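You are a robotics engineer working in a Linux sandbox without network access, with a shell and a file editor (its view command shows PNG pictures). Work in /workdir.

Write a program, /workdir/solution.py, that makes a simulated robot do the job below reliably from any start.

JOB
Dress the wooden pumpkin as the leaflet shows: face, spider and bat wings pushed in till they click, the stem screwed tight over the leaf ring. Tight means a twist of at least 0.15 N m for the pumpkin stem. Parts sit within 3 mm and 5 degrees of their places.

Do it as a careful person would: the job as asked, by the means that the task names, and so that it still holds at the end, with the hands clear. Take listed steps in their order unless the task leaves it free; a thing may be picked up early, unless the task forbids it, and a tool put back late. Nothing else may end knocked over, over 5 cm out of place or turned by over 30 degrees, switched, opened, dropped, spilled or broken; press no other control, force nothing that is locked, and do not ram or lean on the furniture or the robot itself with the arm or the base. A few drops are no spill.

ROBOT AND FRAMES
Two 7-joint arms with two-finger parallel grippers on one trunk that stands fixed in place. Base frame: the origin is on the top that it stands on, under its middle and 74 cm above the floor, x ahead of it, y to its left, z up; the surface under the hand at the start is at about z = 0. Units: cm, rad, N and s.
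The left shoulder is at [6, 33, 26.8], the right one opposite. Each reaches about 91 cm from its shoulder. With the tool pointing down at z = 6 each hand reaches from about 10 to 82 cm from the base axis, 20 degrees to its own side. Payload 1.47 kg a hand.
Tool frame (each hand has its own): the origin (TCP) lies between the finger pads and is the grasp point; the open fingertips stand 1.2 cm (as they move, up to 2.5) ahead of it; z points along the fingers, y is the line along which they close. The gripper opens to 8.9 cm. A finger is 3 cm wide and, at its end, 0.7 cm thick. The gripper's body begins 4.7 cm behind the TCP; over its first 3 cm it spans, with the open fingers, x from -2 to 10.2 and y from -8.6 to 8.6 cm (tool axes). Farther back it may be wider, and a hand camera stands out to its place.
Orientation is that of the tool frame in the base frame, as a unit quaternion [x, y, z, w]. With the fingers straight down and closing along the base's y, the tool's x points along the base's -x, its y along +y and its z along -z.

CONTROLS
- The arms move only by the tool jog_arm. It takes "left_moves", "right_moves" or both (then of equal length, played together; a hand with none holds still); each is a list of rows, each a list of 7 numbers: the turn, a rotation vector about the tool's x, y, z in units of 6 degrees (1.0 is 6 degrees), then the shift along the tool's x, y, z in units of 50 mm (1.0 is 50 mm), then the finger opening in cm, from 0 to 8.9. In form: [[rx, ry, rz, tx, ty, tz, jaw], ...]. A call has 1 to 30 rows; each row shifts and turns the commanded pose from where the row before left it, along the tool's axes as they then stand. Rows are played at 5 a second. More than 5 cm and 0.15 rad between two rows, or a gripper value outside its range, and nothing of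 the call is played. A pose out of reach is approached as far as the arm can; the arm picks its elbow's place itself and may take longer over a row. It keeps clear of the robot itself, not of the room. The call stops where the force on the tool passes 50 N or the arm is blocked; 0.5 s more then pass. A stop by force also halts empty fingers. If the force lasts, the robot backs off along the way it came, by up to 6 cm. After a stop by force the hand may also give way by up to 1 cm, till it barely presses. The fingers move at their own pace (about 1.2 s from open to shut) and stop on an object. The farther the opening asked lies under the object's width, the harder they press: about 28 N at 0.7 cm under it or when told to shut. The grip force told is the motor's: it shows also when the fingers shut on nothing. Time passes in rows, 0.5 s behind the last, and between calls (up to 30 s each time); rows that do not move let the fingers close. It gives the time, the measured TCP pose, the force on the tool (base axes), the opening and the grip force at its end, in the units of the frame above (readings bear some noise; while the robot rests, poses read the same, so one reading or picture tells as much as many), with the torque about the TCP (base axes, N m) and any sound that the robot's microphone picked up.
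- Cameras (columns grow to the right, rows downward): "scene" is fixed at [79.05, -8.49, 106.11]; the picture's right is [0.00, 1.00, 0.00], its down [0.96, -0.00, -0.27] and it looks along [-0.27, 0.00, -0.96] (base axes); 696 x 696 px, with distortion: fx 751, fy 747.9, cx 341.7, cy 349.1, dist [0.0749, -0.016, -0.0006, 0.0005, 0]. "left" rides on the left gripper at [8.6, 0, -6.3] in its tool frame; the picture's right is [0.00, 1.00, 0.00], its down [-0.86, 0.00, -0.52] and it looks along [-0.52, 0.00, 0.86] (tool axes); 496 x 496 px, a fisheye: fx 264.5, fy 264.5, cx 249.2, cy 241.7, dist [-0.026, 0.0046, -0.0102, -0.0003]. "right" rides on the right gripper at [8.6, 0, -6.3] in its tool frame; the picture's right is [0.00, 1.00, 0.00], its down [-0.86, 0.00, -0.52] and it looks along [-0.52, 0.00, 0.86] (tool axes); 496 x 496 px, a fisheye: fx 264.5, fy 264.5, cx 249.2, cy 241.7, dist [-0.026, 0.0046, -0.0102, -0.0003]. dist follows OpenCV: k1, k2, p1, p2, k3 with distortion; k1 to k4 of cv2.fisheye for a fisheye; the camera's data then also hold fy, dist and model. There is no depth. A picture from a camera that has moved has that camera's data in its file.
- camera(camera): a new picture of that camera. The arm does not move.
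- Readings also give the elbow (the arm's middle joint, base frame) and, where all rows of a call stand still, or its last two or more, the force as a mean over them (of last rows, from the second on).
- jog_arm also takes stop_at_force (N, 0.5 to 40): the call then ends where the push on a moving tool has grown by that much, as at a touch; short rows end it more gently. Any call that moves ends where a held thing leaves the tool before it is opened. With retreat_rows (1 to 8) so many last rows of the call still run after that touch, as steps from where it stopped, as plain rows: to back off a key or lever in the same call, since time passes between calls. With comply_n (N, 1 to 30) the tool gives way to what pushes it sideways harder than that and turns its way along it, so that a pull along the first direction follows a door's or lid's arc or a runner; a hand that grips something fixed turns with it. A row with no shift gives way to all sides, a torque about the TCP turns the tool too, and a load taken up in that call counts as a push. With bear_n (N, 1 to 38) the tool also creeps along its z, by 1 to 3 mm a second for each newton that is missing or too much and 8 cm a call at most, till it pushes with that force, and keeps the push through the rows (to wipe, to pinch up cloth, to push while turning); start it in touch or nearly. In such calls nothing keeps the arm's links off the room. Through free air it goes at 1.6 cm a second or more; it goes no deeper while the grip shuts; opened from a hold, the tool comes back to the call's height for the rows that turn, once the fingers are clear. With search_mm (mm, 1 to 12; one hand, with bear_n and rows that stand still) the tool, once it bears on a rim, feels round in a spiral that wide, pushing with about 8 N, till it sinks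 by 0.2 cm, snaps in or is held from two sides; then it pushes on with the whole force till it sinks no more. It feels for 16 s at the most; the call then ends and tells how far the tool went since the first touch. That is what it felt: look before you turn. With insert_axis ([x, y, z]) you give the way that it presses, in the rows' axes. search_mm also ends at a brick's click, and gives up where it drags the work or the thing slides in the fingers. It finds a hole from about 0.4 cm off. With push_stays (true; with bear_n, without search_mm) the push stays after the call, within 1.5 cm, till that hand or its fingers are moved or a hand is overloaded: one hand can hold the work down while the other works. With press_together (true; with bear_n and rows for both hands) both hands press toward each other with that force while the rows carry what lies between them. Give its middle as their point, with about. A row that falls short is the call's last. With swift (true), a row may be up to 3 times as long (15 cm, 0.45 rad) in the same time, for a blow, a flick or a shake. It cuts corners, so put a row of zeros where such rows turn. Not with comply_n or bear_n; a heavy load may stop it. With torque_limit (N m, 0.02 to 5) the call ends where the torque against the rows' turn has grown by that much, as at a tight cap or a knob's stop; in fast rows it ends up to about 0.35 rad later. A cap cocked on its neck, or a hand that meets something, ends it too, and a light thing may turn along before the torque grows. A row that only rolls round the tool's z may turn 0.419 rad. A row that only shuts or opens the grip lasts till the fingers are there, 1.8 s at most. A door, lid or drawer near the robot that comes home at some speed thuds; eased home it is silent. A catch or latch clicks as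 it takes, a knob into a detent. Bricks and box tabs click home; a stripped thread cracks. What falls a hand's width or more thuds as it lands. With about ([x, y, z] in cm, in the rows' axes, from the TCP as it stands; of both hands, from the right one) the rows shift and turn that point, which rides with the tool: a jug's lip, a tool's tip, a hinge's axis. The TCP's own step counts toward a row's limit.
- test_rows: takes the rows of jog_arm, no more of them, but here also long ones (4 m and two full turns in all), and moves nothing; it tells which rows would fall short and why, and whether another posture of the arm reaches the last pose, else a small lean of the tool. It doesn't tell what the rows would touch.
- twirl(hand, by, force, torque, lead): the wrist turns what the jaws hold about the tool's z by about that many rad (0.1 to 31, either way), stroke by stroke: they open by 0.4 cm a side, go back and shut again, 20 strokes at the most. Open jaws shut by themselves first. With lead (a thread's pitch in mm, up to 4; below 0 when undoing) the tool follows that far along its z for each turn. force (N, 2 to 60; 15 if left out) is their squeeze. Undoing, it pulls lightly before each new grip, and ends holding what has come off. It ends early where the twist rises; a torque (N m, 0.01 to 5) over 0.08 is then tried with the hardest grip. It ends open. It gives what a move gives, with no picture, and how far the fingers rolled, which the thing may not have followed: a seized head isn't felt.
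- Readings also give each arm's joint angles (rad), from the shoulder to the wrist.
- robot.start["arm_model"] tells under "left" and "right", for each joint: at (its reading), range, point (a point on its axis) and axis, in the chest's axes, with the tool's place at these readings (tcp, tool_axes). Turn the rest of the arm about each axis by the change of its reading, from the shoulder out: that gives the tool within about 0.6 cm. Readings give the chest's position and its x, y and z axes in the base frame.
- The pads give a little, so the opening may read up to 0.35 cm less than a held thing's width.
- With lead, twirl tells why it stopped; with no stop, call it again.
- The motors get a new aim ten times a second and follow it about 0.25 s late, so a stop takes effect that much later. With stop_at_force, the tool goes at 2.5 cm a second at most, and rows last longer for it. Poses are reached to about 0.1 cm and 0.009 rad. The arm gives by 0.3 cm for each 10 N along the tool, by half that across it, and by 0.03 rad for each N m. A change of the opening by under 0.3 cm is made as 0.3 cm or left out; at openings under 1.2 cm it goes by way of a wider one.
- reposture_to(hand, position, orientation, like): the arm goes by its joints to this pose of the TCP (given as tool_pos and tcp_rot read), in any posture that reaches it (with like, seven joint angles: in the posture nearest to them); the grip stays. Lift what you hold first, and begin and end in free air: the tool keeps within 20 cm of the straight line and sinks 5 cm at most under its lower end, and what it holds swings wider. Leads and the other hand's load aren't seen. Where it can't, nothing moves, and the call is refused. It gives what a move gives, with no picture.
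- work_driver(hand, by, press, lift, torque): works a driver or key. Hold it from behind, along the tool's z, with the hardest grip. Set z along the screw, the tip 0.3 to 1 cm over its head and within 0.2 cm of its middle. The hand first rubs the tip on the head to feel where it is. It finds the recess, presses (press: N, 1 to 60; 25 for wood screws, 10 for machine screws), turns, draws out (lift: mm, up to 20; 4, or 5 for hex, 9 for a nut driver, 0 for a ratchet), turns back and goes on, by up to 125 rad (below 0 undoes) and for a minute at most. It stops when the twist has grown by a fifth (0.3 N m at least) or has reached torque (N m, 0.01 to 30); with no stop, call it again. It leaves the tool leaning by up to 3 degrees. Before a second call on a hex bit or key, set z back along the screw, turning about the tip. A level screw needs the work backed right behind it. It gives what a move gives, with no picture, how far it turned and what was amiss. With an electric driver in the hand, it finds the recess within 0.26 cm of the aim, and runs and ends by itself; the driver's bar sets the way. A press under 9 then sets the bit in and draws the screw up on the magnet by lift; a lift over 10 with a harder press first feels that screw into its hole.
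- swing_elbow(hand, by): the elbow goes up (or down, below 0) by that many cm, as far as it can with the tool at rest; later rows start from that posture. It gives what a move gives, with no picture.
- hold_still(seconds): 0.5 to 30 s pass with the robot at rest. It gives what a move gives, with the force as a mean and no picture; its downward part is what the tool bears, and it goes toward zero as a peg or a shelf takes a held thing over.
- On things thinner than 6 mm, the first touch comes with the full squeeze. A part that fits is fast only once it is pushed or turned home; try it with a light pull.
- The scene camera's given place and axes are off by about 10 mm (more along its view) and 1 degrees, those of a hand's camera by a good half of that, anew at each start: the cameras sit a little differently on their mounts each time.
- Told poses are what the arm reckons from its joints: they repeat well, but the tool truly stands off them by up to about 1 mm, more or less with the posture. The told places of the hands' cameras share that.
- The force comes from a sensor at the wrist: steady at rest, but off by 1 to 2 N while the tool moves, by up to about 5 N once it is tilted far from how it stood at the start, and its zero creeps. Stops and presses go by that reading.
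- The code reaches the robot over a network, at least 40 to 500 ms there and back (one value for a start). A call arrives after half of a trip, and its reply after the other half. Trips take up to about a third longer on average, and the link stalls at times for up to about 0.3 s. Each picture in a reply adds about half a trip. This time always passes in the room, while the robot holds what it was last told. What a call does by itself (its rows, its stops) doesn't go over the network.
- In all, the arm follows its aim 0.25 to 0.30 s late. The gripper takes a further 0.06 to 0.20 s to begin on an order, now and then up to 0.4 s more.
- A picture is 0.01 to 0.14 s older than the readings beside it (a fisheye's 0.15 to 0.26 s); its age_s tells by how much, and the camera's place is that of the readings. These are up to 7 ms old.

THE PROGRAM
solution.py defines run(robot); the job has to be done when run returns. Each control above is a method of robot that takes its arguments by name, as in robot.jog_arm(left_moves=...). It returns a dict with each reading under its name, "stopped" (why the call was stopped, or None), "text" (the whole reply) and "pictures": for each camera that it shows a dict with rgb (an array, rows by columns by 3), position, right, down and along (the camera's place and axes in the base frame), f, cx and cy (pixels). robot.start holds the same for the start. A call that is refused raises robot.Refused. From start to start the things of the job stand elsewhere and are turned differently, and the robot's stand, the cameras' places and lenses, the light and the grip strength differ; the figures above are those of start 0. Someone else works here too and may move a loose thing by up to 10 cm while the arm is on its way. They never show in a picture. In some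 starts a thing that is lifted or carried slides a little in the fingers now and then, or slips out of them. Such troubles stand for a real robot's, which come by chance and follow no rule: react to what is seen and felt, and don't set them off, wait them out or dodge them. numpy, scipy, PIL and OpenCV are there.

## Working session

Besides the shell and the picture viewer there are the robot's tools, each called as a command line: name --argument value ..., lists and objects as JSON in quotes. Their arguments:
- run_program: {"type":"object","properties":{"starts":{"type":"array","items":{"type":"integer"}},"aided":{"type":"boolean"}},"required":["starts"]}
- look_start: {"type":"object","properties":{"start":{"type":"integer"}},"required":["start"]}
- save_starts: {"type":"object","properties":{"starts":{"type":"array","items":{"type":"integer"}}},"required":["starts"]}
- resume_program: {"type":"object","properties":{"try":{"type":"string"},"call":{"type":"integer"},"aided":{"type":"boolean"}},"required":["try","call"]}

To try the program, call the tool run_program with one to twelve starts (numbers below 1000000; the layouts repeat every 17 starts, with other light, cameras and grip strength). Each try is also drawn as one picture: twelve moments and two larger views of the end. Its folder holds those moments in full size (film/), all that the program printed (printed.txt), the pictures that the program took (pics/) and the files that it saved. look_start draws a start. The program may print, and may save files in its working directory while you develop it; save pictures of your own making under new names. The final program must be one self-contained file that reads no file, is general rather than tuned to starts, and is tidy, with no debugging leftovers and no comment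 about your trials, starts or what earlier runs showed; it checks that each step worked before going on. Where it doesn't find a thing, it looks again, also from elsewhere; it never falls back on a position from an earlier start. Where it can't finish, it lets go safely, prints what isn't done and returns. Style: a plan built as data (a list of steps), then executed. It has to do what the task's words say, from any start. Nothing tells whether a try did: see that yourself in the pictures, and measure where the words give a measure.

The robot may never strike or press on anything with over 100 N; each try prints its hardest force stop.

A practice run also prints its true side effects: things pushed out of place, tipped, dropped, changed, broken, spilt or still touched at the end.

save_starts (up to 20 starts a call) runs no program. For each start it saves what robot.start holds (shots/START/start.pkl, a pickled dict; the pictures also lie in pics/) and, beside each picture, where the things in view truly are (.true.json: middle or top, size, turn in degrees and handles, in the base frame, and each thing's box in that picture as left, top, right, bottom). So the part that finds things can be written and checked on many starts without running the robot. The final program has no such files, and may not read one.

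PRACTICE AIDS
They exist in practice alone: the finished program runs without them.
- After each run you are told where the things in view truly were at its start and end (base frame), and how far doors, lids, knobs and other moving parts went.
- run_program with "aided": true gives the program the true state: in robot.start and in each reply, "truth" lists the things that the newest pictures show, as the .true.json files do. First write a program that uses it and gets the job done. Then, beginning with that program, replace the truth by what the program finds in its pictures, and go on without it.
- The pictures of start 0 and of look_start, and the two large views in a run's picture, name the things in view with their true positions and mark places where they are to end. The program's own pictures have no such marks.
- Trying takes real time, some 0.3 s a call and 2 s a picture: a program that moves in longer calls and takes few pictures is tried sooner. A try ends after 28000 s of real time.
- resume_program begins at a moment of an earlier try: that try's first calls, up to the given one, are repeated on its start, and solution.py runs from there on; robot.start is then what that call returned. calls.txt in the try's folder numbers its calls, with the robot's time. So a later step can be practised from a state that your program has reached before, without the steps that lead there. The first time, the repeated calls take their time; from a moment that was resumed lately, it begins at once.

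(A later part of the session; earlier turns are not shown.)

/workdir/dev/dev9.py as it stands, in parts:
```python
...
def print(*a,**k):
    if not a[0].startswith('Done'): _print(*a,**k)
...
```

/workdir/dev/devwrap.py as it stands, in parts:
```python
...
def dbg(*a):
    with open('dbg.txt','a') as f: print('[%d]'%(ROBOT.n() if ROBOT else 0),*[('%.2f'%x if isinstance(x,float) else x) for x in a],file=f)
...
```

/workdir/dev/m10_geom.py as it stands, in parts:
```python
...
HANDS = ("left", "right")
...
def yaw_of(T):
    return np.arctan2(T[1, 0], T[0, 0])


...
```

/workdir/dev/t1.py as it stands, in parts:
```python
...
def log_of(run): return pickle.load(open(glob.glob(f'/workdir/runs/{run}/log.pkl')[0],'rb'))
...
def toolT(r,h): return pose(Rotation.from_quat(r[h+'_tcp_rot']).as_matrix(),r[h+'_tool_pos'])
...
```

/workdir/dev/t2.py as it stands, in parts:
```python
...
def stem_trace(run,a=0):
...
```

run_program --starts '[34,36,37,40,41,42,45,46,47,48,49,50]' --aided true

```text
start 34: the program ran to its end; ended at 1418 s after 684 calls; force stops 0; side effects: none; picture: runs/025_start34/film.png
truly, at the start (base frame, cm): wooden pumpkin middle [52.5, -3.6, 7.1], turned 76.0 degrees; pumpkin leaf ring middle [53.0, 18.5, 2.7], turned 90.0 degrees; pumpkin nose middle [57.7, -32.1, 2.1], turned 92.0 degrees; pumpkin mouth middle [29.8, 20.8, 1.2], turned 87.0 degrees; pumpkin eye middle [36.6, -24.4, 1.1], turned 163.0 degrees; pumpkin eye middle [65.3, 12.0, 1.5], turned 118.0 degrees; pumpkin stem middle [44.5, 18.5, 4.0], turned 90.0 degrees; toy spider middle [54.3, -45.3, 1.3], turned 65.0 degrees; bat wing middle [44.3, -32.6, 4.9], turned 92.0 degrees; bat wing middle [43.1, 28.5, 4.9], turned 90.0 degrees; pumpkin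 leaflet middle [23.3, -4.8, 13.3], turned 90.0 degrees; left pumpkin parts board middle [51.6, -27.8, 1.1], turned 92.0 degrees; right pumpkin parts board middle [52.0, 23.0, 1.1], turned 90.0 degrees
truly, at the end (base frame, cm): wooden pumpkin middle [52.0, -1.3, 7.1], turned -89.0 degrees; pumpkin leaf ring middle [51.9, -1.2, 12.7], turned 43.0 degrees; pumpkin nose middle [46.5, -1.4, 7.5], turned -89.0 degrees; pumpkin mouth middle [45.0, -1.4, 5.0], turned -89.0 degrees; pumpkin eye middle [47.6, 1.6, 9.4], turned -71.0 degrees; pumpkin eye middle [47.8, -4.2, 9.4], turned -62.0 degrees; pumpkin stem middle [51.9, -1.3, 14.9], turned 111.0 degrees; toy spider middle [56.0, -5.5, 10.7], turned -164.0 degrees; bat wing middle [43.4, -28.3, 4.0], turned 10.0 degrees; bat wing middle [51.7, -11.4, 9.6], turned 1.0 degrees; orange t-shirt middle [33.3, 49.2, 3.3], its own corners (two of the hem, then the upper outer ends) [[38.8, 52.3, 0.6], [37.7, 45.7, 0.6], [35.2, 40.8, 0.8], [30.5, 51.6, 0.5]], the middle of its top edge [33.3, 43.0, 3.1], 21% lying open; left pumpkin parts board middle [51.6, -27.8, 1.1], turned 92.0 degrees; small laundry bin middle [34.5, 48.5, 3.8], turned 90.0 degrees; right pumpkin parts board middle [52.0, 23.0, 1.1], turned 90.0 degrees; pumpkin leaflet middle [23.3, -4.8, 13.3], turned 90.0 degrees
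Setback: the right arm finds no free way.
Setback: the right arm finds no free way.
Setback: the pumpkin is not where it was.
Setback: the left arm has no room to go on.
Setback: the wing is not where it was.
Setback: the right hand fell short.
Setback: the pumpkin is not where it was.
Not done: push the first wing in.
Not done: push the second wing in.
Not done: make sure that the stem is still tight after serving as a handle.
real 3263 s, in calls 2871 s, pictures 203

start 36: the program ran to its end; ended at 1546 s after 727 calls; force stops 0; side effects: none; picture: runs/025_start36/film.png
truly, at the start (base frame, cm): wooden pumpkin middle [57.4, 7.3, 7.1], turned 110.0 degrees; pumpkin leaf ring middle [53.0, 28.5, 2.7], turned 90.0 degrees; pumpkin nose middle [58.0, -21.5, 2.1], turned 90.0 degrees; pumpkin mouth middle [60.5, 28.5, 2.1], turned 90.0 degrees; pumpkin eye middle [60.0, -12.5, 2.1], turned 90.0 degrees; pumpkin eye middle [32.0, 30.4, 1.5], turned 26.0 degrees; pumpkin stem middle [44.5, 28.5, 4.0], turned 90.0 degrees; toy spider middle [67.7, -10.4, 1.3], turned 103.0 degrees; bat wing middle [44.6, -21.5, 4.9], turned 90.0 degrees; bat wing middle [43.1, 38.5, 4.9], turned 90.0 degrees; pumpkin leaflet middle [23.3, 0.7, 13.3], turned 83.0 degrees; left pumpkin parts board middle [52.0, -17.0, 1.1], turned 90.0 degrees; right pumpkin parts board middle [52.0, 33.0, 1.1], turned 90.0 degrees
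truly, at the end (base frame, cm): wooden pumpkin middle [57.5, 7.4, 7.1], turned -61.0 degrees; pumpkin leaf ring middle [57.4, 7.4, 12.7], turned -1.0 degrees; pumpkin nose middle [52.7, 4.7, 7.5], turned -61.0 degrees; pumpkin mouth middle [51.3, 4.0, 5.0], turned -61.0 degrees; pumpkin eye middle [55.1, 2.8, 9.4], turned -18.0 degrees; pumpkin eye middle [52.3, 7.8, 9.4], turned 144.0 degrees; pumpkin stem middle [57.4, 7.3, 14.9], turned 15.0 degrees; toy spider middle [63.0, 5.4, 10.7], turned 75.0 degrees; bat wing middle [52.2, 16.0, 9.6], turned -151.0 degrees; bat wing middle [61.9, -1.7, 9.6], turned 29.0 degrees; right pumpkin parts board middle [52.0, 33.0, 1.1], turned 90.0 degrees; left pumpkin parts board middle [52.0, -17.0, 1.1], turned 90.0 degrees; orange t-shirt middle [33.3, 59.2, 3.3], its own corners (two of the hem, then the upper outer ends) [[38.8, 62.3, 0.6], [37.7, 55.7, 0.6], [35.2, 50.8, 0.8], [30.5, 61.6, 0.5]], the middle of its top edge [33.3, 53.0, 3.1], 21% lying open; small laundry bin middle [34.5, 58.5, 3.8], turned 90.0 degrees
Setback: the spider has moved.
Setback: the spider is not where it was.
Setback: the pumpkin has not turned as it should.
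Setback: the pumpkin is not where it was.
Setback: the pumpkin has not turned as it should.
Setback: the pumpkin has not turned as it should.
real 3859 s, in calls 3443 s, pictures 211

start 37: the program ran to its end; ended at 1225 s after 664 calls; force stops 1, the hardest at 50 N; side effects: none; picture: runs/025_start37/film.png
truly, at the start (base frame, cm): wooden pumpkin middle [53.9, 1.4, 7.1], turned -172.0 degrees; pumpkin leaf ring middle [53.0, 18.5, 2.7], turned 90.0 degrees; pumpkin nose middle [66.5, -32.0, 0.9], turned -13.0 degrees; pumpkin mouth middle [60.5, 18.5, 2.1], turned 90.0 degrees; pumpkin eye middle [57.2, -15.6, 1.5], turned 116.0 degrees; pumpkin eye middle [49.1, 39.3, 1.5], turned 135.0 degrees; pumpkin stem middle [44.5, 18.5, 4.0], turned 90.0 degrees; toy spider middle [59.0, -27.1, 2.4], turned 102.0 degrees; bat wing middle [43.9, -36.3, 4.9], turned 91.0 degrees; bat wing middle [43.1, 28.5, 4.9], turned 90.0 degrees; pumpkin leaflet middle [22.6, 3.9, 13.3], turned 85.0 degrees; right pumpkin parts board middle [52.0, 23.0, 1.1], turned 90.0 degrees; left pumpkin parts board middle [51.2, -31.7, 1.1], turned 91.0 degrees
truly, at the end (base frame, cm): wooden pumpkin middle [51.5, -7.3, 7.1], turned 71.0 degrees; pumpkin leaf ring middle [51.6, -7.4, 12.7], turned -171.0 degrees; pumpkin nose middle [56.7, -9.1, 7.5], turned 71.0 degrees; pumpkin mouth middle [58.2, -9.6, 5.0], turned 71.0 degrees; pumpkin eye middle [56.5, -6.0, 9.4], turned -56.0 degrees; pumpkin eye middle [54.7, -11.4, 9.4], turned -39.0 degrees; pumpkin stem middle [51.6, -7.4, 14.9], turned -73.0 degrees; toy spider middle [49.2, -1.9, 10.7], turned -153.0 degrees; bat wing middle [48.7, -17.1, 9.6], turned -19.0 degrees; bat wing middle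 [55.2, 2.1, 9.6], turned 162.0 degrees; left pumpkin parts board middle [51.2, -31.7, 1.1], turned 91.0 degrees; orange t-shirt middle [33.3, 49.2, 3.3], its own corners (two of the hem, then the upper outer ends) [[38.8, 52.3, 0.6], [37.7, 45.7, 0.6], [35.2, 40.8, 0.8], [30.5, 51.6, 0.5]], the middle of its top edge [33.3, 43.0, 3.1], 21% lying open; small laundry bin middle [34.5, 48.5, 3.8], turned 90.0 degrees; right pumpkin parts board middle [52.0, 23.0, 1.1], turned 90.0 degrees; pumpkin leaflet middle [22.6, 3.9, 13.3], turned 85.0 degrees
Setback: the pumpkin is not where it was.
real 3366 s, in calls 2999 s, pictures 181

start 40: the program ran to its end; ended at 1369 s after 687 calls; force stops 0; side effects: none; picture: runs/025_start40/film.png
truly, at the start (base frame, cm): wooden pumpkin middle [56.5, -3.5, 7.1], turned 164.0 degrees; pumpkin leaf ring middle [53.4, 16.9, 2.7], turned 101.0 degrees; pumpkin nose middle [58.0, -31.5, 2.1], turned 90.0 degrees; pumpkin mouth middle [58.7, 37.9, 1.5], turned -180.0 degrees; pumpkin eye middle [60.0, -22.5, 2.1], turned 90.0 degrees; pumpkin eye middle [52.0, 34.5, 1.4], turned 8.0 degrees; pumpkin stem middle [45.1, 15.3, 4.0], turned 101.0 degrees; toy spider middle [44.0, -8.5, 1.3], turned -176.0 degrees; bat wing middle [44.6, -31.5, 4.9], turned 90.0 degrees; bat wing middle [41.9, 24.9, 4.9], turned 101.0 degrees; pumpkin leaflet middle [23.1, -8.4, 13.3], turned 88.0 degrees; left pumpkin parts board middle [52.0, -27.0, 1.1], turned 90.0 degrees; right pumpkin parts board middle [51.6, 21.1, 1.1], turned 101.0 degrees
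truly, at the end (base frame, cm): wooden pumpkin middle [55.9, -3.5, 7.1], turned -95.0 degrees; pumpkin leaf ring middle [55.8, -3.5, 12.7], turned 87.0 degrees; pumpkin nose middle [50.5, -3.0, 7.5], turned -95.0 degrees; pumpkin mouth middle [48.9, -2.9, 5.0], turned -95.0 degrees; pumpkin eye middle [51.9, -0.2, 9.4], turned -114.0 degrees; pumpkin eye middle [51.4, -6.0, 9.4], turned 104.0 degrees; pumpkin stem middle [55.8, -3.5, 14.9], turned 116.0 degrees; toy spider middle [59.4, -8.3, 10.7], turned 39.0 degrees; bat wing middle [54.5, -13.6, 9.6], turned -5.0 degrees; bat wing middle [56.4, 6.6, 9.6], turned 175.0 degrees; orange t-shirt middle [33.3, 49.2, 3.3], its own corners (two of the hem, then the upper outer ends) [[38.8, 52.3, 0.6], [37.7, 45.7, 0.6], [35.2, 40.8, 0.8], [30.5, 51.6, 0.5]], the middle of its top edge [33.3, 43.0, 3.1], 21% lying open; small laundry bin middle [34.5, 48.5, 3.8], turned 90.0 degrees; left pumpkin parts board middle [52.0, -27.0, 1.1], turned 90.0 degrees; right pumpkin parts board middle [51.6, 21.1, 1.1], turned 101.0 degrees; pumpkin leaflet middle [23.1, -8.4, 13.3], turned 88.0 degrees
Setback: the mouth has slid in the fingers.
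real 4178 s, in calls 3804 s, pictures 186

start 41: the program ran to its end; ended at 1077 s after 649 calls; force stops 1, the hardest at 50 N; side effects: none; picture: runs/025_start41/film.png
truly, at the start (base frame, cm): wooden pumpkin middle [49.2, -4.2, 7.1], turned -80.0 degrees; pumpkin leaf ring middle [55.3, 16.4, 2.7], turned 104.0 degrees; pumpkin nose middle [57.7, -32.5, 2.1], turned 85.0 degrees; pumpkin mouth middle [62.5, 18.2, 2.1], turned 104.0 degrees; pumpkin eye middle [68.9, -11.1, 1.1], turned 8.0 degrees; pumpkin eye middle [68.9, 34.0, 1.5], turned 136.0 degrees; pumpkin stem middle [47.0, 14.3, 4.0], turned 104.0 degrees; toy spider middle [37.1, -28.3, 1.3], turned 99.0 degrees; bat wing middle [44.3, -31.4, 4.9], turned 85.0 degrees; bat wing middle [43.2, 23.7, 4.9], turned 104.0 degrees; pumpkin leaflet middle [24.1, -3.2, 13.3], turned 91.0 degrees; left pumpkin parts board middle [52.1, -27.5, 1.1], turned 85.0 degrees; right pumpkin parts board middle [53.2, 20.5, 1.1], turned 104.0 degrees
truly, at the end (base frame, cm): wooden pumpkin middle [48.9, -4.7, 7.1], turned 72.0 degrees; pumpkin leaf ring middle [48.9, -4.7, 12.7], turned -168.0 degrees; pumpkin nose middle [54.1, -6.4, 7.5], turned 72.0 degrees; pumpkin mouth middle [55.6, -6.8, 5.0], turned 72.0 degrees; pumpkin eye middle [52.1, -8.7, 9.4], turned 46.0 degrees; pumpkin eye middle [53.9, -3.2, 9.4], turned -33.0 degrees; pumpkin stem middle [49.0, -4.7, 14.9], turned -151.0 degrees; toy spider middle [46.5, 0.7, 10.7], turned -156.0 degrees; bat wing middle [46.3, -14.5, 9.6], turned -18.0 degrees; bat wing middle [52.4, 4.8, 9.6], turned 163.0 degrees; orange t-shirt middle [33.3, 49.2, 3.3], its own corners (two of the hem, then the upper outer ends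) [[38.8, 52.3, 0.6], [37.7, 45.7, 0.6], [35.2, 40.8, 0.8], [30.5, 51.6, 0.5]], the middle of its top edge [33.3, 43.0, 3.1], 21% lying open; small laundry bin middle [34.5, 48.5, 3.8], turned 90.0 degrees; left pumpkin parts board middle [52.1, -27.5, 1.1], turned 85.0 degrees; right pumpkin parts board middle [53.2, 20.5, 1.1], turned 104.0 degrees; pumpkin leaflet middle [24.1, -3.2, 13.3], turned 91.0 degrees
real 2669 s, in calls 2349 s, pictures 184

start 42: the program ran to its end; ended at 1483 s after 752 calls; force stops 0; side effects: none; picture: runs/025_start42/film.png
truly, at the start (base frame, cm): wooden pumpkin middle [45.7, 0.1, 7.1], turned 0.0 degrees; pumpkin leaf ring middle [53.0, 18.5, 2.7], turned 90.0 degrees; pumpkin nose middle [56.2, -13.7, 0.9], turned -148.0 degrees; pumpkin mouth middle [48.3, 36.3, 1.0], turned -2.0 degrees; pumpkin eye middle [68.5, -20.6, 1.4], turned -92.0 degrees; pumpkin eye middle [64.3, 34.0, 1.5], turned 4.0 degrees; pumpkin stem middle [44.5, 18.5, 4.0], turned 90.0 degrees; toy spider middle [37.2, -32.3, 1.3], turned -109.0 degrees; bat wing middle [44.6, -31.5, 4.9], turned 90.0 degrees; bat wing middle [43.1, 28.5, 4.9], turned 90.0 degrees; pumpkin leaflet middle [21.8, 0.5, 13.3], turned 93.0 degrees; right pumpkin parts board middle [52.0, 23.0, 1.1], turned 90.0 degrees; left pumpkin parts board middle [52.0, -27.0, 1.1], turned 90.0 degrees
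truly, at the end (base frame, cm): wooden pumpkin middle [45.3, 0.7, 7.1], turned 73.0 degrees; pumpkin leaf ring middle [45.4, 0.8, 12.7], turned -108.0 degrees; pumpkin nose middle [50.6, -0.9, 7.5], turned 73.0 degrees; pumpkin mouth middle [52.0, -1.4, 5.0], turned 73.0 degrees; pumpkin eye middle [48.5, -3.3, 9.4], turned -144.0 degrees; pumpkin eye middle [50.3, 2.2, 9.4], turned -118.0 degrees; pumpkin stem middle [45.4, 0.7, 14.9], turned 91.0 degrees; toy spider middle [42.9, 6.1, 10.7], turned -156.0 degrees; bat wing middle [42.8, -9.1, 9.6], turned -17.0 degrees; bat wing middle [48.8, 10.3, 9.6], turned 163.0 degrees; orange t-shirt middle [33.3, 49.2, 3.3], its own corners (two of the hem, then the upper outer ends) [[38.8, 52.3, 0.6], [37.7, 45.7, 0.6], [35.2, 40.8, 0.8], [30.5, 51.6, 0.5]], the middle of its top edge [33.3, 43.0, 3.1], 21% lying open; small laundry bin middle [34.5, 48.5, 3.8], turned 90.0 degrees; left pumpkin parts board middle [52.0, -27.0, 1.1], turned 90.0 degrees; right pumpkin parts board middle [52.0, 23.0, 1.1], turned 90.0 degrees
Setback: the spider has slipped out.
Setback: the spider does not go in.
real 4276 s, in calls 3863 s, pictures 218

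start 45: the program ran to its end; ended at 811 s after 404 calls; force stops 0; side effects: none; picture: runs/025_start45/film.png
truly, at the start (base frame, cm): wooden pumpkin middle [48.1, 3.0, 7.1], turned 30.0 degrees; pumpkin leaf ring middle [47.2, 25.1, 2.7], turned 87.0 degrees; pumpkin nose middle [53.6, -10.4, 0.9], turned 99.0 degrees; pumpkin mouth middle [54.7, 24.8, 2.1], turned 87.0 degrees; pumpkin eye middle [34.8, -6.5, 1.5], turned 167.0 degrees; pumpkin eye middle [61.5, 35.7, 1.1], turned 98.0 degrees; pumpkin stem middle [38.7, 25.5, 4.0], turned 87.0 degrees; toy spider middle [32.0, -28.6, 1.3], turned 26.0 degrees; bat wing middle [39.6, -26.5, 4.9], turned 90.0 degrees; bat wing middle [37.8, 35.5, 4.9], turned 88.0 degrees; left pumpkin parts board middle [47.0, -22.0, 1.1], turned 90.0 degrees; pumpkin leaflet middle [19.4, -2.7, 13.3], turned 88.0 degrees; right pumpkin parts board middle [46.4, 29.6, 1.1], turned 88.0 degrees
truly, at the end (base frame, cm): wooden pumpkin middle [48.3, 3.0, 7.1], turned 164.0 degrees; pumpkin leaf ring middle [47.2, 25.1, 2.7], turned 87.0 degrees; pumpkin nose middle [49.8, 8.3, 7.5], turned 164.0 degrees; pumpkin mouth middle [50.2, 9.8, 5.0], turned 164.0 degrees; pumpkin eye middle [46.7, 7.9, 9.4], turned 165.0 degrees; pumpkin eye middle [17.8, 28.0, 1.1], turned -85.0 degrees; pumpkin stem middle [38.8, 25.6, 4.0], turned 87.0 degrees; toy spider middle [32.0, -28.6, 1.3], turned 26.0 degrees; bat wing middle [39.6, -26.5, 4.9], turned 90.0 degrees; bat wing middle [37.8, 35.5, 4.9], turned 87.0 degrees; right pumpkin parts board middle [46.4, 29.6, 1.1], turned 88.0 degrees; left pumpkin parts board middle [47.0, -22.0, 1.1], turned 90.0 degrees; orange t-shirt middle [28.3, 54.2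, 3.3], its own corners (two of the hem, then the upper outer ends) [[33.8, 57.3, 0.6], [32.7, 50.7, 0.6], [30.2, 45.8, 0.8], [25.5, 56.6, 0.5]], the middle of its top edge [28.3, 48.0, 3.1], 21% lying open; small laundry bin middle [29.5, 53.5, 3.8], turned 90.0 degrees
Setback: the eye has slipped out.
Setback: the left arm cannot get there.
Setback: the eye is not where it was.
Setback: the eye is not where it was.
Setback: no eye is to be seen.
Not done: push the second eye in.
Not done: lay the leaf ring over the stud.
Not done: set the stem on its thread.
Not done: screw the stem tight.
Not done: push the spider in.
Not done: push the first wing in.
Not done: push the second wing in.
Not done: make sure that the stem is still tight after serving as a handle.
real 1645 s, in calls 1205 s, pictures 129

start 46: the program ran to its end; ended at 1111 s after 608 calls; force stops 1, the hardest at 50 N; side effects: none; picture: runs/025_start46/film.png
truly, at the start (base frame, cm): wooden pumpkin middle [49.0, 3.0, 7.1], turned 90.0 degrees; pumpkin leaf ring middle [53.0, 23.5, 2.7], turned 90.0 degrees; pumpkin nose middle [62.3, -33.7, 0.9], turned 17.0 degrees; pumpkin mouth middle [43.9, 40.1, 1.2], turned 20.0 degrees; pumpkin eye middle [59.9, -10.5, 1.5], turned 36.0 degrees; pumpkin eye middle [65.4, 38.9, 1.5], turned -135.0 degrees; pumpkin stem middle [44.5, 23.5, 4.0], turned 90.0 degrees; toy spider middle [37.2, -13.8, 1.3], turned 72.0 degrees; bat wing middle [44.6, -26.5, 4.9], turned 90.0 degrees; bat wing middle [43.1, 33.5, 4.9], turned 90.0 degrees; pumpkin leaflet middle [21.2, -6.1, 13.3], turned 88.0 degrees; right pumpkin parts board middle [52.0, 28.0, 1.1], turned 90.0 degrees; left pumpkin parts board middle [52.0, -22.0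, 1.1], turned 90.0 degrees
truly, at the end (base frame, cm): wooden pumpkin middle [49.2, 3.5, 7.1], turned -93.0 degrees; pumpkin leaf ring middle [49.0, 3.5, 12.7], turned 27.0 degrees; pumpkin nose middle [43.7, 3.8, 7.5], turned -93.0 degrees; pumpkin mouth middle [42.2, 3.9, 5.0], turned -93.0 degrees; pumpkin eye middle [44.8, 0.9, 9.4], turned -106.0 degrees; pumpkin eye middle [45.1, 6.7, 9.4], turned 42.0 degrees; pumpkin stem middle [49.1, 3.5, 14.9], turned -4.0 degrees; toy spider middle [52.9, -1.0, 10.7], turned 38.0 degrees; bat wing middle [48.2, -6.6, 9.6], turned -3.0 degrees; bat wing middle [49.3, 13.7, 9.6], turned 178.0 degrees; right pumpkin parts board middle [52.0, 28.0, 1.1], turned 90.0 degrees; left pumpkin parts board middle [52.0, -22.0, 1.1], turned 90.0 degrees; orange t-shirt middle [33.2, 54.6, 3.3], its own corners (two of the hem, then the upper outer ends) [[38.7, 57.9, 0.6], [37.8, 51.3, 0.6], [35.4, 46.3, 0.8], [30.5, 56.9, 0.5]], the middle of its top edge [33.4, 48.5, 3.1], 21% lying open; small laundry bin middle [34.5, 53.9, 3.8], turned 91.0 degrees; pumpkin leaflet middle [21.2, -6.1, 13.3], turned 88.0 degrees
Setback: the fingers had no room round the nose.
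real 2932 s, in calls 2580 s, pictures 175

start 47: the program ran to its end; ended at 1049 s after 616 calls; force stops 0; side effects: none; picture: runs/025_start47/film.png
truly, at the start (base frame, cm): wooden pumpkin middle [49.8, -0.2, 7.1], turned -61.0 degrees; pumpkin leaf ring middle [53.0, 18.5, 2.7], turned 90.0 degrees; pumpkin nose middle [58.0, -31.5, 2.1], turned 90.0 degrees; pumpkin mouth middle [60.5, 18.5, 2.1], turned 90.0 degrees; pumpkin eye middle [46.4, -42.7, 1.5], turned -16.0 degrees; pumpkin eye middle [33.7, 33.1, 1.1], turned -97.0 degrees; pumpkin stem middle [44.5, 18.5, 4.0], turned 90.0 degrees; toy spider middle [54.0, -15.3, 1.3], turned 58.0 degrees; bat wing middle [44.6, -31.5, 4.9], turned 90.0 degrees; bat wing middle [43.1, 28.5, 4.9], turned 90.0 degrees; pumpkin leaflet middle [20.2, -7.4, 13.3], turned 91.0 degrees; left pumpkin parts board middle [52.0, -27.0, 1.1], turned 90.0 degrees
truly, at the end (base frame, cm): wooden pumpkin middle [49.7, -0.5, 7.1], turned 75.0 degrees; pumpkin leaf ring middle [49.8, -0.5, 12.7], turned -165.0 degrees; pumpkin nose middle [55.0, -2.0, 7.5], turned 75.0 degrees; pumpkin mouth middle [56.5, -2.4, 5.0], turned 75.0 degrees; pumpkin eye middle [53.1, -4.4, 9.4], turned -132.0 degrees; pumpkin eye middle [54.6, 1.2, 9.4], turned 71.0 degrees; pumpkin stem middle [49.8, -0.5, 14.9], turned -130.0 degrees; toy spider middle [47.1, 4.7, 10.7], turned -1.0 degrees; bat wing middle [47.5, -10.4, 9.6], turned -15.0 degrees; bat wing middle [52.9, 9.1, 9.6], turned 165.0 degrees; orange t-shirt middle [33.3, 49.2, 3.3], its own corners (two of the hem, then the upper outer ends) [[38.8, 52.3, 0.6], [37.7, 45.7, 0.6], [35.2, 40.8, 0.8], [30.5, 51.6, 0.5]], the middle of its top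 edge [33.3, 43.0, 3.1], 21% lying open; small laundry bin middle [34.5, 48.5, 3.8], turned 90.0 degrees; left pumpkin parts board middle [52.0, -27.0, 1.1], turned 90.0 degrees; right pumpkin parts board middle [52.0, 23.0, 1.1], turned 90.0 degrees; pumpkin leaflet middle [20.2, -7.4, 13.3], turned 91.0 degrees
Setback: the eye has slid in the fingers.
Setback: the spider has moved.
real 2869 s, in calls 2489 s, pictures 188

start 48: the program ran to its end; ended at 1045 s after 577 calls; force stops 0; side effects: none; picture: runs/025_start48/film.png
truly, at the start (base frame, cm): wooden pumpkin middle [52.7, 8.9, 7.1], turned 118.0 degrees; pumpkin leaf ring middle [50.9, 29.7, 2.7], turned 88.0 degrees; pumpkin nose middle [48.5, -29.2, 0.9], turned 113.0 degrees; pumpkin mouth middle [58.4, 29.4, 2.1], turned 88.0 degrees; pumpkin eye middle [65.7, -26.9, 1.5], turned -83.0 degrees; pumpkin eye middle [70.0, 30.7, 1.5], turned -23.0 degrees; pumpkin stem middle [42.4, 30.0, 4.0], turned 88.0 degrees; toy spider middle [50.8, -11.1, 2.4], turned 91.0 degrees; bat wing middle [44.7, -20.3, 4.9], turned 91.0 degrees; bat wing middle [41.4, 40.0, 4.9], turned 88.0 degrees; left pumpkin parts board middle [52.0, -15.6, 1.1], turned 91.0 degrees; pumpkin leaflet middle [23.6, -4.0, 13.3], turned 96.0 degrees; right pumpkin parts board middle [50.1, 34.2, 1.1], turned 88.0 degrees
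truly, at the end (base frame, cm): wooden pumpkin middle [52.4, 9.0, 7.1], turned -78.0 degrees; pumpkin leaf ring middle [52.3, 9.0, 12.7], turned -18.0 degrees; pumpkin nose middle [47.0, 7.9, 7.5], turned -78.0 degrees; pumpkin mouth middle [45.5, 7.6, 5.0], turned -78.0 degrees; pumpkin eye middle [48.8, 5.3, 9.4], turned 108.0 degrees; pumpkin eye middle [47.6, 11.0, 9.4], turned -51.0 degrees; pumpkin stem middle [52.3, 9.0, 14.9], turned -151.0 degrees; toy spider middle [57.1, 5.6, 10.7], turned 55.0 degrees; bat wing middle [54.0, -1.0, 9.6], turned 12.0 degrees; bat wing middle [49.8, 18.9, 9.6], turned -168.0 degrees; right pumpkin parts board middle [50.1, 34.2, 1.1], turned 88.0 degrees; orange t-shirt middle [33.3, 59.2, 3.3], its own corners (two of the hem, then the upper outer ends) [[38.8, 62.3, 0.6], [37.7, 55.7, 0.6], [35.2, 50.8, 0.8], [30.5, 61.6, 0.5]], the middle of its top edge [33.3, 53.0, 3.1], 21% lying open; small laundry bin middle [34.5, 58.5, 3.8], turned 90.0 degrees; left pumpkin parts board middle [52.0, -15.6, 1.1], turned 91.0 degrees; pumpkin leaflet middle [23.6, -4.0, 13.3], turned 96.0 degrees
real 2804 s, in calls 2448 s, pictures 161

start 49: the program ran to its end; ended at 1193 s after 613 calls; force stops 0; side effects: none; picture: runs/025_start49/film.png
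truly, at the start (base frame, cm): wooden pumpkin middle [56.2, 9.2, 7.1], turned 7.0 degrees; pumpkin leaf ring middle [52.5, 27.4, 2.7], turned 90.0 degrees; pumpkin nose middle [60.5, -29.8, 0.9], turned 80.0 degrees; pumpkin mouth middle [71.0, 28.6, 1.5], turned -80.0 degrees; pumpkin eye middle [36.4, -8.0, 1.5], turned -30.0 degrees; pumpkin eye middle [50.9, 47.4, 1.5], turned 72.0 degrees; pumpkin stem middle [44.0, 27.3, 4.0], turned 90.0 degrees; toy spider middle [52.4, -9.9, 2.4], turned 92.0 degrees; bat wing middle [46.3, -19.1, 4.9], turned 92.0 degrees; bat wing middle [42.5, 37.3, 4.9], turned 90.0 degrees; pumpkin leaflet middle [25.5, 4.4, 13.3], turned 88.0 degrees; left pumpkin parts board middle [53.6, -14.4, 1.1], turned 92.0 degrees; right pumpkin parts board middle [51.4, 31.9, 1.1], turned 90.0 degrees
truly, at the end (base frame, cm): wooden pumpkin middle [55.6, 9.3, 7.1], turned -79.0 degrees; pumpkin leaf ring middle [55.4, 9.3, 12.7], turned 101.0 degrees; pumpkin nose middle [50.2, 8.3, 7.5], turned -79.0 degrees; pumpkin mouth middle [48.7, 8.0, 5.0], turned -79.0 degrees; pumpkin eye middle [51.9, 5.6, 9.4], turned 6.0 degrees; pumpkin eye middle [50.8, 11.3, 9.4], turned 132.0 degrees; pumpkin stem middle [55.5, 9.3, 14.9], turned 46.0 degrees; toy spider middle [60.3, 5.8, 10.7], turned 55.0 degrees; bat wing middle [57.1, -0.7, 9.6], turned 11.0 degrees; bat wing middle [53.1, 19.2, 9.6], turned -169.0 degrees; right pumpkin parts board middle [51.4, 31.9, 1.1], turned 90.0 degrees; orange t-shirt middle [33.3, 59.2, 3.3], its own corners (two of the hem, then the upper outer ends) [[38.8, 62.3, 0.6], [37.7, 55.7, 0.6], [35.2, 50.8, 0.8], [30.5, 61.6, 0.5]], the middle of its top edge [33.3, 53.0, 3.1], 21% lying open; small laundry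 bin middle [34.5, 58.5, 3.8], turned 90.0 degrees; left pumpkin parts board middle [53.6, -14.4, 1.1], turned 92.0 degrees; pumpkin leaflet middle [25.5, 4.4, 13.3], turned 88.0 degrees
real 3196 s, in calls 2836 s, pictures 172

start 50: the program ran to its end; ended at 1418 s after 667 calls; force stops 0; side effects: none; picture: runs/025_start50/film.png
truly, at the start (base frame, cm): wooden pumpkin middle [54.5, 10.2, 7.1], turned 179.0 degrees; pumpkin leaf ring middle [54.4, 29.1, 2.7], turned 95.0 degrees; pumpkin nose middle [56.5, -29.3, 0.9], turned 112.0 degrees; pumpkin mouth middle [61.9, 29.8, 2.1], turned 95.0 degrees; pumpkin eye middle [55.6, -1.2, 1.5], turned 13.0 degrees; pumpkin eye middle [64.3, 18.8, 1.5], turned -75.0 degrees; pumpkin stem middle [45.9, 28.4, 4.0], turned 95.0 degrees; toy spider middle [37.6, -19.9, 1.3], turned -108.0 degrees; bat wing middle [44.6, -21.5, 4.9], turned 90.0 degrees; bat wing middle [43.7, 38.2, 4.9], turned 95.0 degrees; orange t-shirt middle [33.3, 59.2, 3.3], its own corners (two of the hem, then the upper outer ends) [[38.8, 62.3, 0.6], [37.7, 55.7, 0.6], [35.2, 50.8, 0.8], [30.5, 61.6, 0.5]], the middle of its top edge [33.3, 53.0, 3.1], 21% lying open; small laundry bin middle [34.5, 58.5, 3.8], turned 90.0 degrees; left pumpkin parts board middle [52.0, -17.0, 1.1], turned 90.0 degrees; pumpkin leaflet middle [22.6, 2.3, 13.3], turned 91.0 degrees; right pumpkin parts board middle [53.0, 33.5, 1.1], turned 95.0 degrees
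truly, at the end (base frame, cm): wooden pumpkin middle [54.5, 9.9, 7.1], turned -92.0 degrees; pumpkin leaf ring middle [54.5, 10.0, 12.7], turned -22.0 degrees; pumpkin nose middle [49.0, 10.1, 7.5], turned -92.0 degrees; pumpkin mouth middle [47.5, 10.2, 5.0], turned -92.0 degrees; pumpkin eye middle [50.1, 7.2, 9.4], turned 129.0 degrees; pumpkin eye middle [50.3, 13.0, 9.4], turned -164.0 degrees; pumpkin stem middle [54.4, 9.9, 14.9], turned -175.0 degrees; toy spider middle [58.2, 5.4, 10.7], turned -168.0 degrees; bat wing middle [54.3, 20.1, 9.6], turned 178.0 degrees; bat wing middle [53.7, -0.2, 9.6], turned -2.0 degrees; right pumpkin parts board middle [53.0, 33.5, 1.1], turned 95.0 degrees; left pumpkin parts board middle [52.0, -17.0, 1.1], turned 90.0 degrees; orange t-shirt middle [33.3, 59.2, 3.3], its own corners (two of the hem, then the upper outer ends) [[38.8, 62.3, 0.6], [37.7, 55.7, 0.6], [35.2, 50.8, 0.8], [30.5, 61.6, 0.5]], the middle of its top edge [33.3, 53.0, 3.1], 21% lying open; small laundry bin middle [34.5, 58.5, 3.8], turned 90.0 degrees
real 3684 s, in calls 3323 s, pictures 181
```

```bash
cd /workdir/dev; grep -c leant ../runs/025_*/dbg.txt | tr '\n' ' '; for r in ../runs/025_*; do echo $r; grep 'SETBACK\|50 N\|passed\|thud\|REFUSED' $r/dbg.txt | grep -v '> *stops so far: [0-9]*, the hardest at [0-9]* N$' | sed 's/attempt //' | cut -c1-170 | head -14; done
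```

```text
../runs/025_start34/dbg.txt:0 ../runs/025_start36/dbg.txt:0 ../runs/025_start37/dbg.txt:0 ../runs/025_start40/dbg.txt:0 ../runs/025_start41/dbg.txt:0 ../runs/025_start42/dbg.txt:0 ../runs/025_start45/dbg.txt:0 ../runs/025_start46/dbg.txt:0 ../runs/025_start47/dbg.txt:0 ../runs/025_start48/dbg.txt:0 ../runs/025_start49/dbg.txt:0 ../runs/025_start50/dbg.txt:0 ../runs/025_start34
[120] REFUSED reposture_to it found no way there; nothing moved
[120] REFUSED reposture_to it found no way there; nothing moved
[120] REFUSED reposture_to it found no way there; nothing moved
[120] REFUSED reposture_to it found no way there; nothing moved
[120] SETBACK the right arm finds no free way push_in stand_by go travel
[124] REFUSED reposture_to it found no way there; nothing moved
[124] REFUSED reposture_to it found no way there; nothing moved
[124] REFUSED reposture_to it found no way there; nothing moved
[124] REFUSED reposture_to it found no way there; nothing moved
[124] SETBACK the right arm finds no free way push_in stand_by go travel
[128] REFUSED reposture_to it found no way there; nothing moved
[511] SETBACK the pumpkin is not where it was push_in line_up check_pumpkin lose
[566] SETBACK the left arm has no room to go on push_in press_home glide
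[583] SETBACK the wing is not where it was push_in fetch pick_up locate lose
../runs/025_start36
[375] SETBACK the spider has moved push_in fetch pick_up follow
[388] SETBACK the spider is not where it was push_in fetch pick_up locate lose
[457] SETBACK the pumpkin has not turned as it should push_in line_up
[558] SETBACK the pumpkin is not where it was push_in line_up check_pumpkin lose
[589] SETBACK the pumpkin has not turned as it should push_in line_up
[659] SETBACK the pumpkin has not turned as it should push_in line_up
../runs/025_start37
[85] SETBACK the pumpkin is not where it was push_in hold_pumpkin check_pumpkin lose
[585]    <jog_arm> stopped in row 1 (right hand): the force on the tool passed its limit at 50 N (the readings are from after the stop); the commanded pose is now the mea
../runs/025_start40
[103] REFUSED reposture_to it found no way there; nothing moved
[114] SETBACK the mouth has slid in the fingers push_in line_up
[477] REFUSED reposture_to it found no way there; nothing moved
[478] REFUSED reposture_to it found no way there; nothing moved
../runs/025_start41
[451] REFUSED reposture_to it found no way there; nothing moved
[451] REFUSED reposture_to it found no way there; nothing moved
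[451] REFUSED reposture_to it found no way there; nothing moved
[484] REFUSED reposture_to it found no way there; nothing moved
[616]    <jog_arm> stopped in row 4 (left hand): the force on the tool passed its limit at 50 N (the readings are from after the stop); the commanded pose is now the meas
../runs/025_start42
[480] SETBACK the spider has slipped out push_in fetch hand_over travel call lose
[570] SETBACK the spider does not go in push_in make_sure_in
../runs/025_start45
[265] SETBACK the eye has slipped out push_in fetch hand_over travel call lose
[314] SETBACK the left arm cannot get there push_in fetch pick_up drag_out go
[328] SETBACK the eye is not where it was push_in fetch pick_up locate lose
[360] SETBACK the eye is not where it was push_in fetch pick_up locate lose
[401] SETBACK no eye is to be seen push_in fetch
../runs/025_start46
[32] SETBACK the fingers had no room round the nose push_in fetch pick_up
[52] REFUSED reposture_to it found no way there; nothing moved
[142] REFUSED reposture_to it found no way there; nothing moved
[474]    <jog_arm> stopped in row 1 (right hand): the force on the tool passed its limit at 50 N (the readings are from after the stop); the commanded pose is now the mea
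../runs/025_start47
[254] SETBACK the eye has slid in the fingers push_in line_up
[410] SETBACK the spider has moved push_in fetch pick_up follow
../runs/025_start48
../runs/025_start49
[119] REFUSED reposture_to it found no way there; nothing moved
[119] REFUSED reposture_to it found no way there; nothing moved
../runs/025_start50
```

```bash
cd /workdir/dev; for r in ../runs/025_*; do echo -n "${r##*start}: "; grep '\] wind\|twirl\|===== \(6\|10\)' $r/dbg.txt | sed 's/.*===== .*/\n   /; s/.*wind //; s/.*fingers rolled: /TW/; s/ | strokes.*//' | sed 's/\b0\././g; s/ /\//' | tr '\n' ' '; echo; done; python - <<'EOF'
from t2 import *
for s in (34,36,37,40,41,42,46,47,48,49,50): stem_trace(f'025_start{s}')
EOF
```

```text
34:  /   TW6.283 TW6.283 TW1.484 .27/2.39 .43/2.39  /   
36:  /   TW6.283 TW6.283 TW2.147 .31/2.58  /   .31/2.55 
37:  /   TW6.283 TW6.283 TW2.164 .04/2.59 .17/2.59 .15/2.59 .11/2.59 .11/2.59 .12/2.56 .05/2.56 .05/2.56 .03/2.52 .02/2.52 -.03/2.52 -.06/2.48 -.06/2.48 .04/2.45 .17/2.45 .15/2.41 TW0.017 .30/2.59 .25/2.59 .25/2.59 .22/2.59 .21/2.59 .16/2.59 .16/2.59 .17/2.59 .11/2.59 .15/2.59 .12/2.59 .09/2.56 .03/2.56 .07/2.56 .00/2.52 .00/2.52 TW0.017 .36/2.45  /   .18/2.41 .27/2.41 .36/2.45 
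40:  /   TW6.283 TW6.283 TW2.129 .37/2.52  /   .31/2.52 
41:  /   TW6.283 TW6.283 TW2.496 .42/2.39  /   .19/2.44 .29/2.44 .30/2.44 .49/2.44 
42:  /   TW6.283 TW6.283 TW2.478 .26/2.39 .38/2.45  /   .33/2.39 
45:  /   
46:  /   TW6.283 TW6.283 TW2.601 .24/2.44 .40/2.44  /   .19/2.44 .33/2.44 
47:  /   TW6.283 TW6.283 TW1.99 .21/2.41 .35/2.44  /   .26/2.41 .35/2.41 
48:  /   TW6.283 TW6.283 TW2.182 .40/2.44  /   .27/2.44 .29/2.44 .37/2.44 
49:  /   TW6.283 TW6.283 TW2.391 .29/2.42 .37/2.42  /   .24/2.45 .30/2.45 .32/2.45 
50:  /   TW6.283 TW6.283 TW2.409 .26/2.40 .32/2.40  /   .28/2.40 .31/2.40 
025_start34 406: rel 271 (p 21, z 15.6) | 418: rel 142 (p 21, z 14.9) | 463: rel 143 (p 19, z 14.9) | 486: rel 143 (p 20, z 14.9) | 510: rel 203 (p 35, z 14.9) | 520: rel 202 (p 35, z 14.9) | 540: rel 201 (p 46, z 14.9) | 546: rel 200 (p 46, z 14.9) | 562: rel 199 (p 47, z 14.9) | 577: rel 200 (p 47, z 14.9) | 651: rel 194 (p -83, z 14.9) | 660: rel 200 (p -89, z 14.9)
025_start36 351: rel 214 (p 5, z 15.6) | 362: rel 79 (p 5, z 14.9) | 456: rel 79 (p 30, z 14.9) | 514: rel 80 (p 29, z 14.9) | 526: rel 79 (p 30, z 14.9) | 533: rel 80 (p 30, z 14.9) | 557: rel 119 (p 34, z 14.9) | 588: rel 127 (p 70, z 14.9) | 596: rel 128 (p 70, z 14.9) | 658: rel 77 (p -60, z 14.9) | 666: rel 78 (p -60, z 14.9) | 675: rel 77 (p -61, z 14.9) | 698: rel 76 (p -61, z 14.9)
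025_start37 425: rel 349 (p 5, z 15.6) | 474: rel 219 (p 4, z 14.9) | 505: rel 219 (p -119, z 14.9) | 530: rel 220 (p -120, z 14.9) | 537: rel 219 (p -120, z 14.9) | 561: rel 219 (p 73, z 14.9) | 567: rel 218 (p 73, z 14.9) | 611: rel 218 (p 72, z 14.9) | 642: rel 219 (p 71, z 14.9) | 649: rel 218 (p 72, z 14.9) | 659: rel 216 (p 71, z 14.9)
025_start40 409: rel 346 (p 5, z 15.6) | 420: rel 213 (p 5, z 14.9) | 491: rel 215 (p -174, z 14.9) | 511: rel 217 (p -175, z 14.9) | 535: rel 216 (p -88, z 14.9) | 538: rel 215 (p -88, z 14.9) | 582: rel 214 (p -88, z 14.9) | 589: rel 214 (p -91, z 14.9) | 609: rel 214 (p -95, z 14.9) | 612: rel 213 (p -95, z 14.9) | 631: rel 212 (p -95, z 14.9) | 656: rel 212 (p -96, z 14.9)
025_start41 417: rel 277 (p 0, z 15.6) | 428: rel 141 (p -1, z 14.9) | 497: rel 140 (p 32, z 14.9) | 541: rel 141 (p 73, z 14.9) | 568: rel 140 (p 74, z 14.9) | 576: rel 141 (p 74, z 14.9) | 596: rel 141 (p 73, z 14.9) | 602: rel 140 (p 73, z 14.9) | 622: rel 141 (p 73, z 14.9) | 629: rel 142 (p 72, z 14.9) | 640: rel 137 (p 72, z 14.9)
025_start42 428: rel 152 (p 27, z 15.6) | 440: rel 20 (p 27, z 14.9) | 545: rel 20 (p 25, z 14.9) | 586: rel 20 (p 24, z 14.9) | 632: rel 20 (p 74, z 14.9) | 686: rel 19 (p 73, z 14.9) | 747: rel 18 (p 73, z 14.9)
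025_start46 398: rel 227 (p -3, z 15.6) | 410: rel 92 (p -4, z 14.9) | 458: rel 91 (p 46, z 14.9) | 464: rel 92 (p 45, z 14.9) | 502: rel 91 (p -91, z 14.9) | 554: rel 91 (p -93, z 14.9) | 600: rel 89 (p -93, z 14.9)
025_start47 383: rel 288 (p -4, z 15.6) | 395: rel 158 (p -4, z 14.9) | 474: rel 159 (p -164, z 14.9) | 477: rel 158 (p -164, z 14.9) | 494: rel 159 (p -164, z 14.9) | 517: rel 157 (p 75, z 14.9) | 611: rel 155 (p 75, z 14.9)
025_start48 391: rel 63 (p 10, z 15.6) | 402: rel 289 (p 10, z 14.9) | 433: rel 289 (p -118, z 14.9) | 474: rel 290 (p -77, z 14.9) | 524: rel 289 (p -78, z 14.9) | 555: rel 290 (p -78, z 14.9) | 572: rel 287 (p -78, z 14.9)
025_start49 416: rel 259 (p 22, z 15.6) | 428: rel 128 (p 21, z 14.9) | 459: rel 128 (p -134, z 14.9) | 487: rel 129 (p -134, z 14.9) | 511: rel 128 (p -77, z 14.9) | 544: rel 129 (p -77, z 14.9) | 564: rel 128 (p -79, z 14.9) | 588: rel 129 (p -79, z 14.9) | 595: rel 128 (p -79, z 14.9) | 605: rel 125 (p -79, z 14.9)
025_start50 411: rel 58 (p 15, z 15.6) | 423: rel 279 (p 15, z 14.9) | 490: rel 279 (p -133, z 14.9) | 536: rel 279 (p 104, z 14.9) | 560: rel 278 (p 104, z 14.9) | 581: rel 278 (p 103, z 14.9) | 613: rel 278 (p -92, z 14.9) | 638: rel 279 (p -92, z 14.9) | 645: rel 278 (p -92, z 14.9) | 652: rel 279 (p -92, z 14.9) | 661: rel 277 (p -92, z 14.9)
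```

```bash
cd /workdir/dev; cat >> t2.py <<'EOF'
def one(run,a,b,h):
    """one hand's calls"""
    n=int(open(f'/workdir/runs/{run}/dbg.txt').readline().split(']')[0][1:])
    for name,k,r,t in log_of(run):
        if name not in('start','refused'): n+=1
        if a<=n<=b and 'left_tool_pos' in r and (k.get('hand')==h or h+'_moves' in k):
            m=np.array(k.get(h+'_moves',[[0]*7])); T=toolT(r,h)
            print(n,name[:3],(m[:,:6].sum(0)*(6,6,6,5,5,5)).round(1).tolist() if m.any() else '',{x:k[x] for x in k if x in('bear_n','stop_at_force','search_mm')} or '',r[h+'_tool_pos'],'yaw %d'%np.degrees(yaw_of(T)),'F',r[h+'_contact_force'],'M',r[h+'_moment'],r[h+'_grip_width'],r[h+'_grasp_force'],(r['stopped'] or '')[:30])
EOF
grep -A14 '===== 8' ../runs/025_start34/dbg.txt | cut -c1-140; python - <<'EOF'
from t2 import *
for h in HANDS: one('025_start34',501,510,h)
print()
for h in HANDS: one('025_start36',448,456,h)
print()
for h in HANDS: one('025_start36',549,557,h)
print()
for h in HANDS: one('025_start48',466,473,h)
EOF
```

```text
[482] ===== 8 push_in left wing t 991 real 2385
[486] identify wing
[488] identify wing wing 7.88/0.87 0 wing 2.27/0.62 1 wing 2.16/0.52 0 wing 0.00/0.30 108 wing 0.00/0.29 79
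[488] ways wing 13 -0.5 0 99.0 30 6.1
[488] pick left 0.66 0.15 fit True pass False 1.20 2.60 [ 0.   -0.26 -0.97] lean 15 ERR [-0.08 -0.06  0.  ] tilt 0/0 yaw 91/90
[491] follow 0.86 257.42 [ 0.    0.04  0.   -0.27 -0.15 -0.11]
[493] follow 0.60 330.52 [ 0.05  0.03  0.01 -0.03 -0.63 -1.29]
[495] grasp left 1.20 1.20
[497] load wing 0.74 289.20 True [ 0.02 -0.01 -0.03] ERR [-0.09 -0.01  0.05] tilt 1/0 yaw 90/90
[502] pumpkin 0.54 628.11 7 [-0.1   0.04  0.85] ERR [-0.14 -0.04 -0.  ] yaw 20.3/20
[504] grasp right 2.70 2.60
[511] load wing 0.76 200.19 True [ 0.   -0.07 -0.05] ERR [-0.06  0.08  0.04] tilt 65/66 yaw 164/165
[511] pumpkin 0.19 833.43 7 [ 0.11 -0.42 20.4 ] ERR [ 0.41 -0.15 -0.02] yaw 96.1/35
[511] SETBACK the pumpkin is not where it was attempt push_in line_up check_pumpkin lose
[528] load wing 0.58 288.75 True [ 0.05  0.04 -0.04] ERR [-0.02  0.    0.12] tilt 15/16 yaw 138/139
503 jog [-0.0, 0.2, -1.2, 0.1, 0.1, 5.9] {'stop_at_force': 8} [52.2, -3.81, 15.9] yaw -175 F [0.2, 0.0, -0.3] M [0.0, 0.03, -0.02] 4.65 0.0 
504 jog   [52.19, -3.77, 15.89] yaw -175 F [0.2, 1.4, -0.4] M [0.03, 0.01, 0.0] 2.6 28.0 
505 jog [0.0, 0.0, 0.0, 0.0, 0.0, -1.0]  [52.21, -3.78, 16.86] yaw -175 F [-0.2, 0.0, -10.1] M [-0.02, -0.02, -0.03] 2.6 27.6 
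506 jog [0.0, 0.0, 203.0, 0.0, 0.0, 0.0]  [52.16, -3.79, 16.81] yaw -18 F [0.2, -0.1, -9.6] M [0.01, 0.02, -0.03] 2.55 27.5 
507 jog [0.0, 0.0, 101.5, 0.0, 0.0, 0.0]  [52.2, -3.8, 16.88] yaw -119 F [-0.1, 0.2, -9.5] M [-0.03, 0.0, -0.04] 2.55 28.3 
508 jog [0.0, 0.0, 0.0, 0.0, 0.0, 1.3]  [52.32, -3.64, 16.66] yaw -120 F [-4.3, -2.0, 7.5] M [0.02, 0.24, -0.02] 2.69 28.2 
509 jog  {'bear_n': 30} [52.08, -3.76, 16.55] yaw -120 F [0.6, 0.2, 20.6] M [0.02, 0.07, -0.03] 2.69 28.2 

449 jog [0.0, 0.3, 0.2, 0.1, -0.0, 6.0] {'stop_at_force': 8} [57.13, 7.48, 15.78] yaw 179 F [-0.5, 0.5, 0.4] M [-0.06, -0.07, 0.0] 4.71 0.1 
450 jog   [57.08, 7.56, 15.81] yaw 179 F [0.3, 2.8, 0.4] M [-0.04, -0.12, 0.01] 2.81 27.6 
451 jog [0.0, 0.0, 0.0, 0.0, 0.0, -1.0]  [57.07, 7.52, 16.56] yaw 179 F [-2.0, 0.4, -5.1] M [-0.08, -0.07, 0.0] 2.47 28.2 
452 jog [0.0, 0.0, 198.2, 0.0, 0.0, 0.0]  [57.13, 7.52, 16.79] yaw -19 F [-1.2, 0.7, 0.2] M [-0.09, -0.12, 0.05] 2.43 27.8 
453 jog [0.0, 0.0, 118.9, 0.0, 0.0, 0.0]  [57.1, 7.45, 16.81] yaw -138 F [-1.5, 0.0, 0.5] M [-0.08, -0.15, 0.0] 2.43 28.3 
454 jog [0.0, 0.0, 0.0, 0.0, 0.0, 1.3]  [57.19, 7.54, 16.84] yaw -138 F [-6.9, -2.9, 18.0] M [-0.22, 0.07, 0.06] 2.43 27.6 
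455 jog  {'bear_n': 30} [57.18, 7.54, 15.58] yaw -138 F [-1.3, 1.1, 30.1] M [-0.05, -0.09, -0.07] 2.62 27.4 

551 jog [0.2, -0.0, -0.9, 0.1, -0.1, 6.0] {'stop_at_force': 8} [57.1, 7.42, 15.79] yaw 114 F [-0.9, 0.7, 0.1] M [-0.1, -0.12, 0.0] 4.64 0.0 
552 jog   [57.12, 7.43, 15.78] yaw 114 F [0.0, 1.3, 0.1] M [-0.09, -0.15, 0.0] 2.81 27.8 
553 jog [0.0, 0.0, 0.0, 0.0, 0.0, -1.0]  [57.05, 7.37, 16.59] yaw 114 F [-2.1, 0.0, -5.4] M [-0.12, -0.19, -0.02] 2.47 28.2 
554 jog [0.0, 0.0, -60.4, 0.0, 0.0, 0.0]  [57.04, 7.49, 16.68] yaw 175 F [-2.4, -0.3, -3.2] M [-0.1, -0.14, 0.0] 2.43 27.7 
555 jog [0.0, 0.0, 0.0, 0.0, 0.0, 1.2]  [57.15, 7.54, 16.72] yaw 175 F [-6.4, -2.4, 12.0] M [-0.24, 0.02, -0.01] 2.43 27.9 
556 jog  {'bear_n': 30} [57.21, 7.47, 15.53] yaw 175 F [0.2, 0.5, 30.8] M [-0.04, -0.11, 0.02] 2.62 28.4 

468 jog [-0.1, 0.1, -0.1, -0.2, 0.0, 6.0] {'stop_at_force': 8} [52.27, 9.01, 15.73] yaw -32 F [0.3, -0.1, -0.2] M [0.01, 0.07, -0.02] 4.68 0.1 
469 jog   [52.29, 9.05, 15.75] yaw -32 F [1.0, 0.7, -0.1] M [0.01, 0.05, -0.01] 2.64 27.4 
470 jog [0.0, 0.0, 0.0, 0.0, 0.0, -1.0]  [52.15, 9.01, 16.67] yaw -32 F [0.0, 0.0, -8.8] M [-0.01, 0.08, -0.01] 2.44 28.3 
471 jog [0.0, 0.0, -43.2, 0.0, 0.0, 0.0]  [52.25, 9.05, 16.85] yaw 10 F [0.1, 0.5, -6.1] M [0.05, 0.03, -0.02] 2.44 27.3 
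472 jog [0.0, 0.0, 0.0, 0.0, 0.0, 1.4]  [52.52, 8.89, 16.89] yaw 10 F [-5.2, 3.8, 16.4] M [0.21, 0.26, -0.02] 2.44 27.9 
473 jog  {'bear_n': 30} [52.18, 9.08, 16.52] yaw 10 F [-0.3, 0.7, 21.4] M [0.2, 0.09, -0.01] 2.48 27.4 
```

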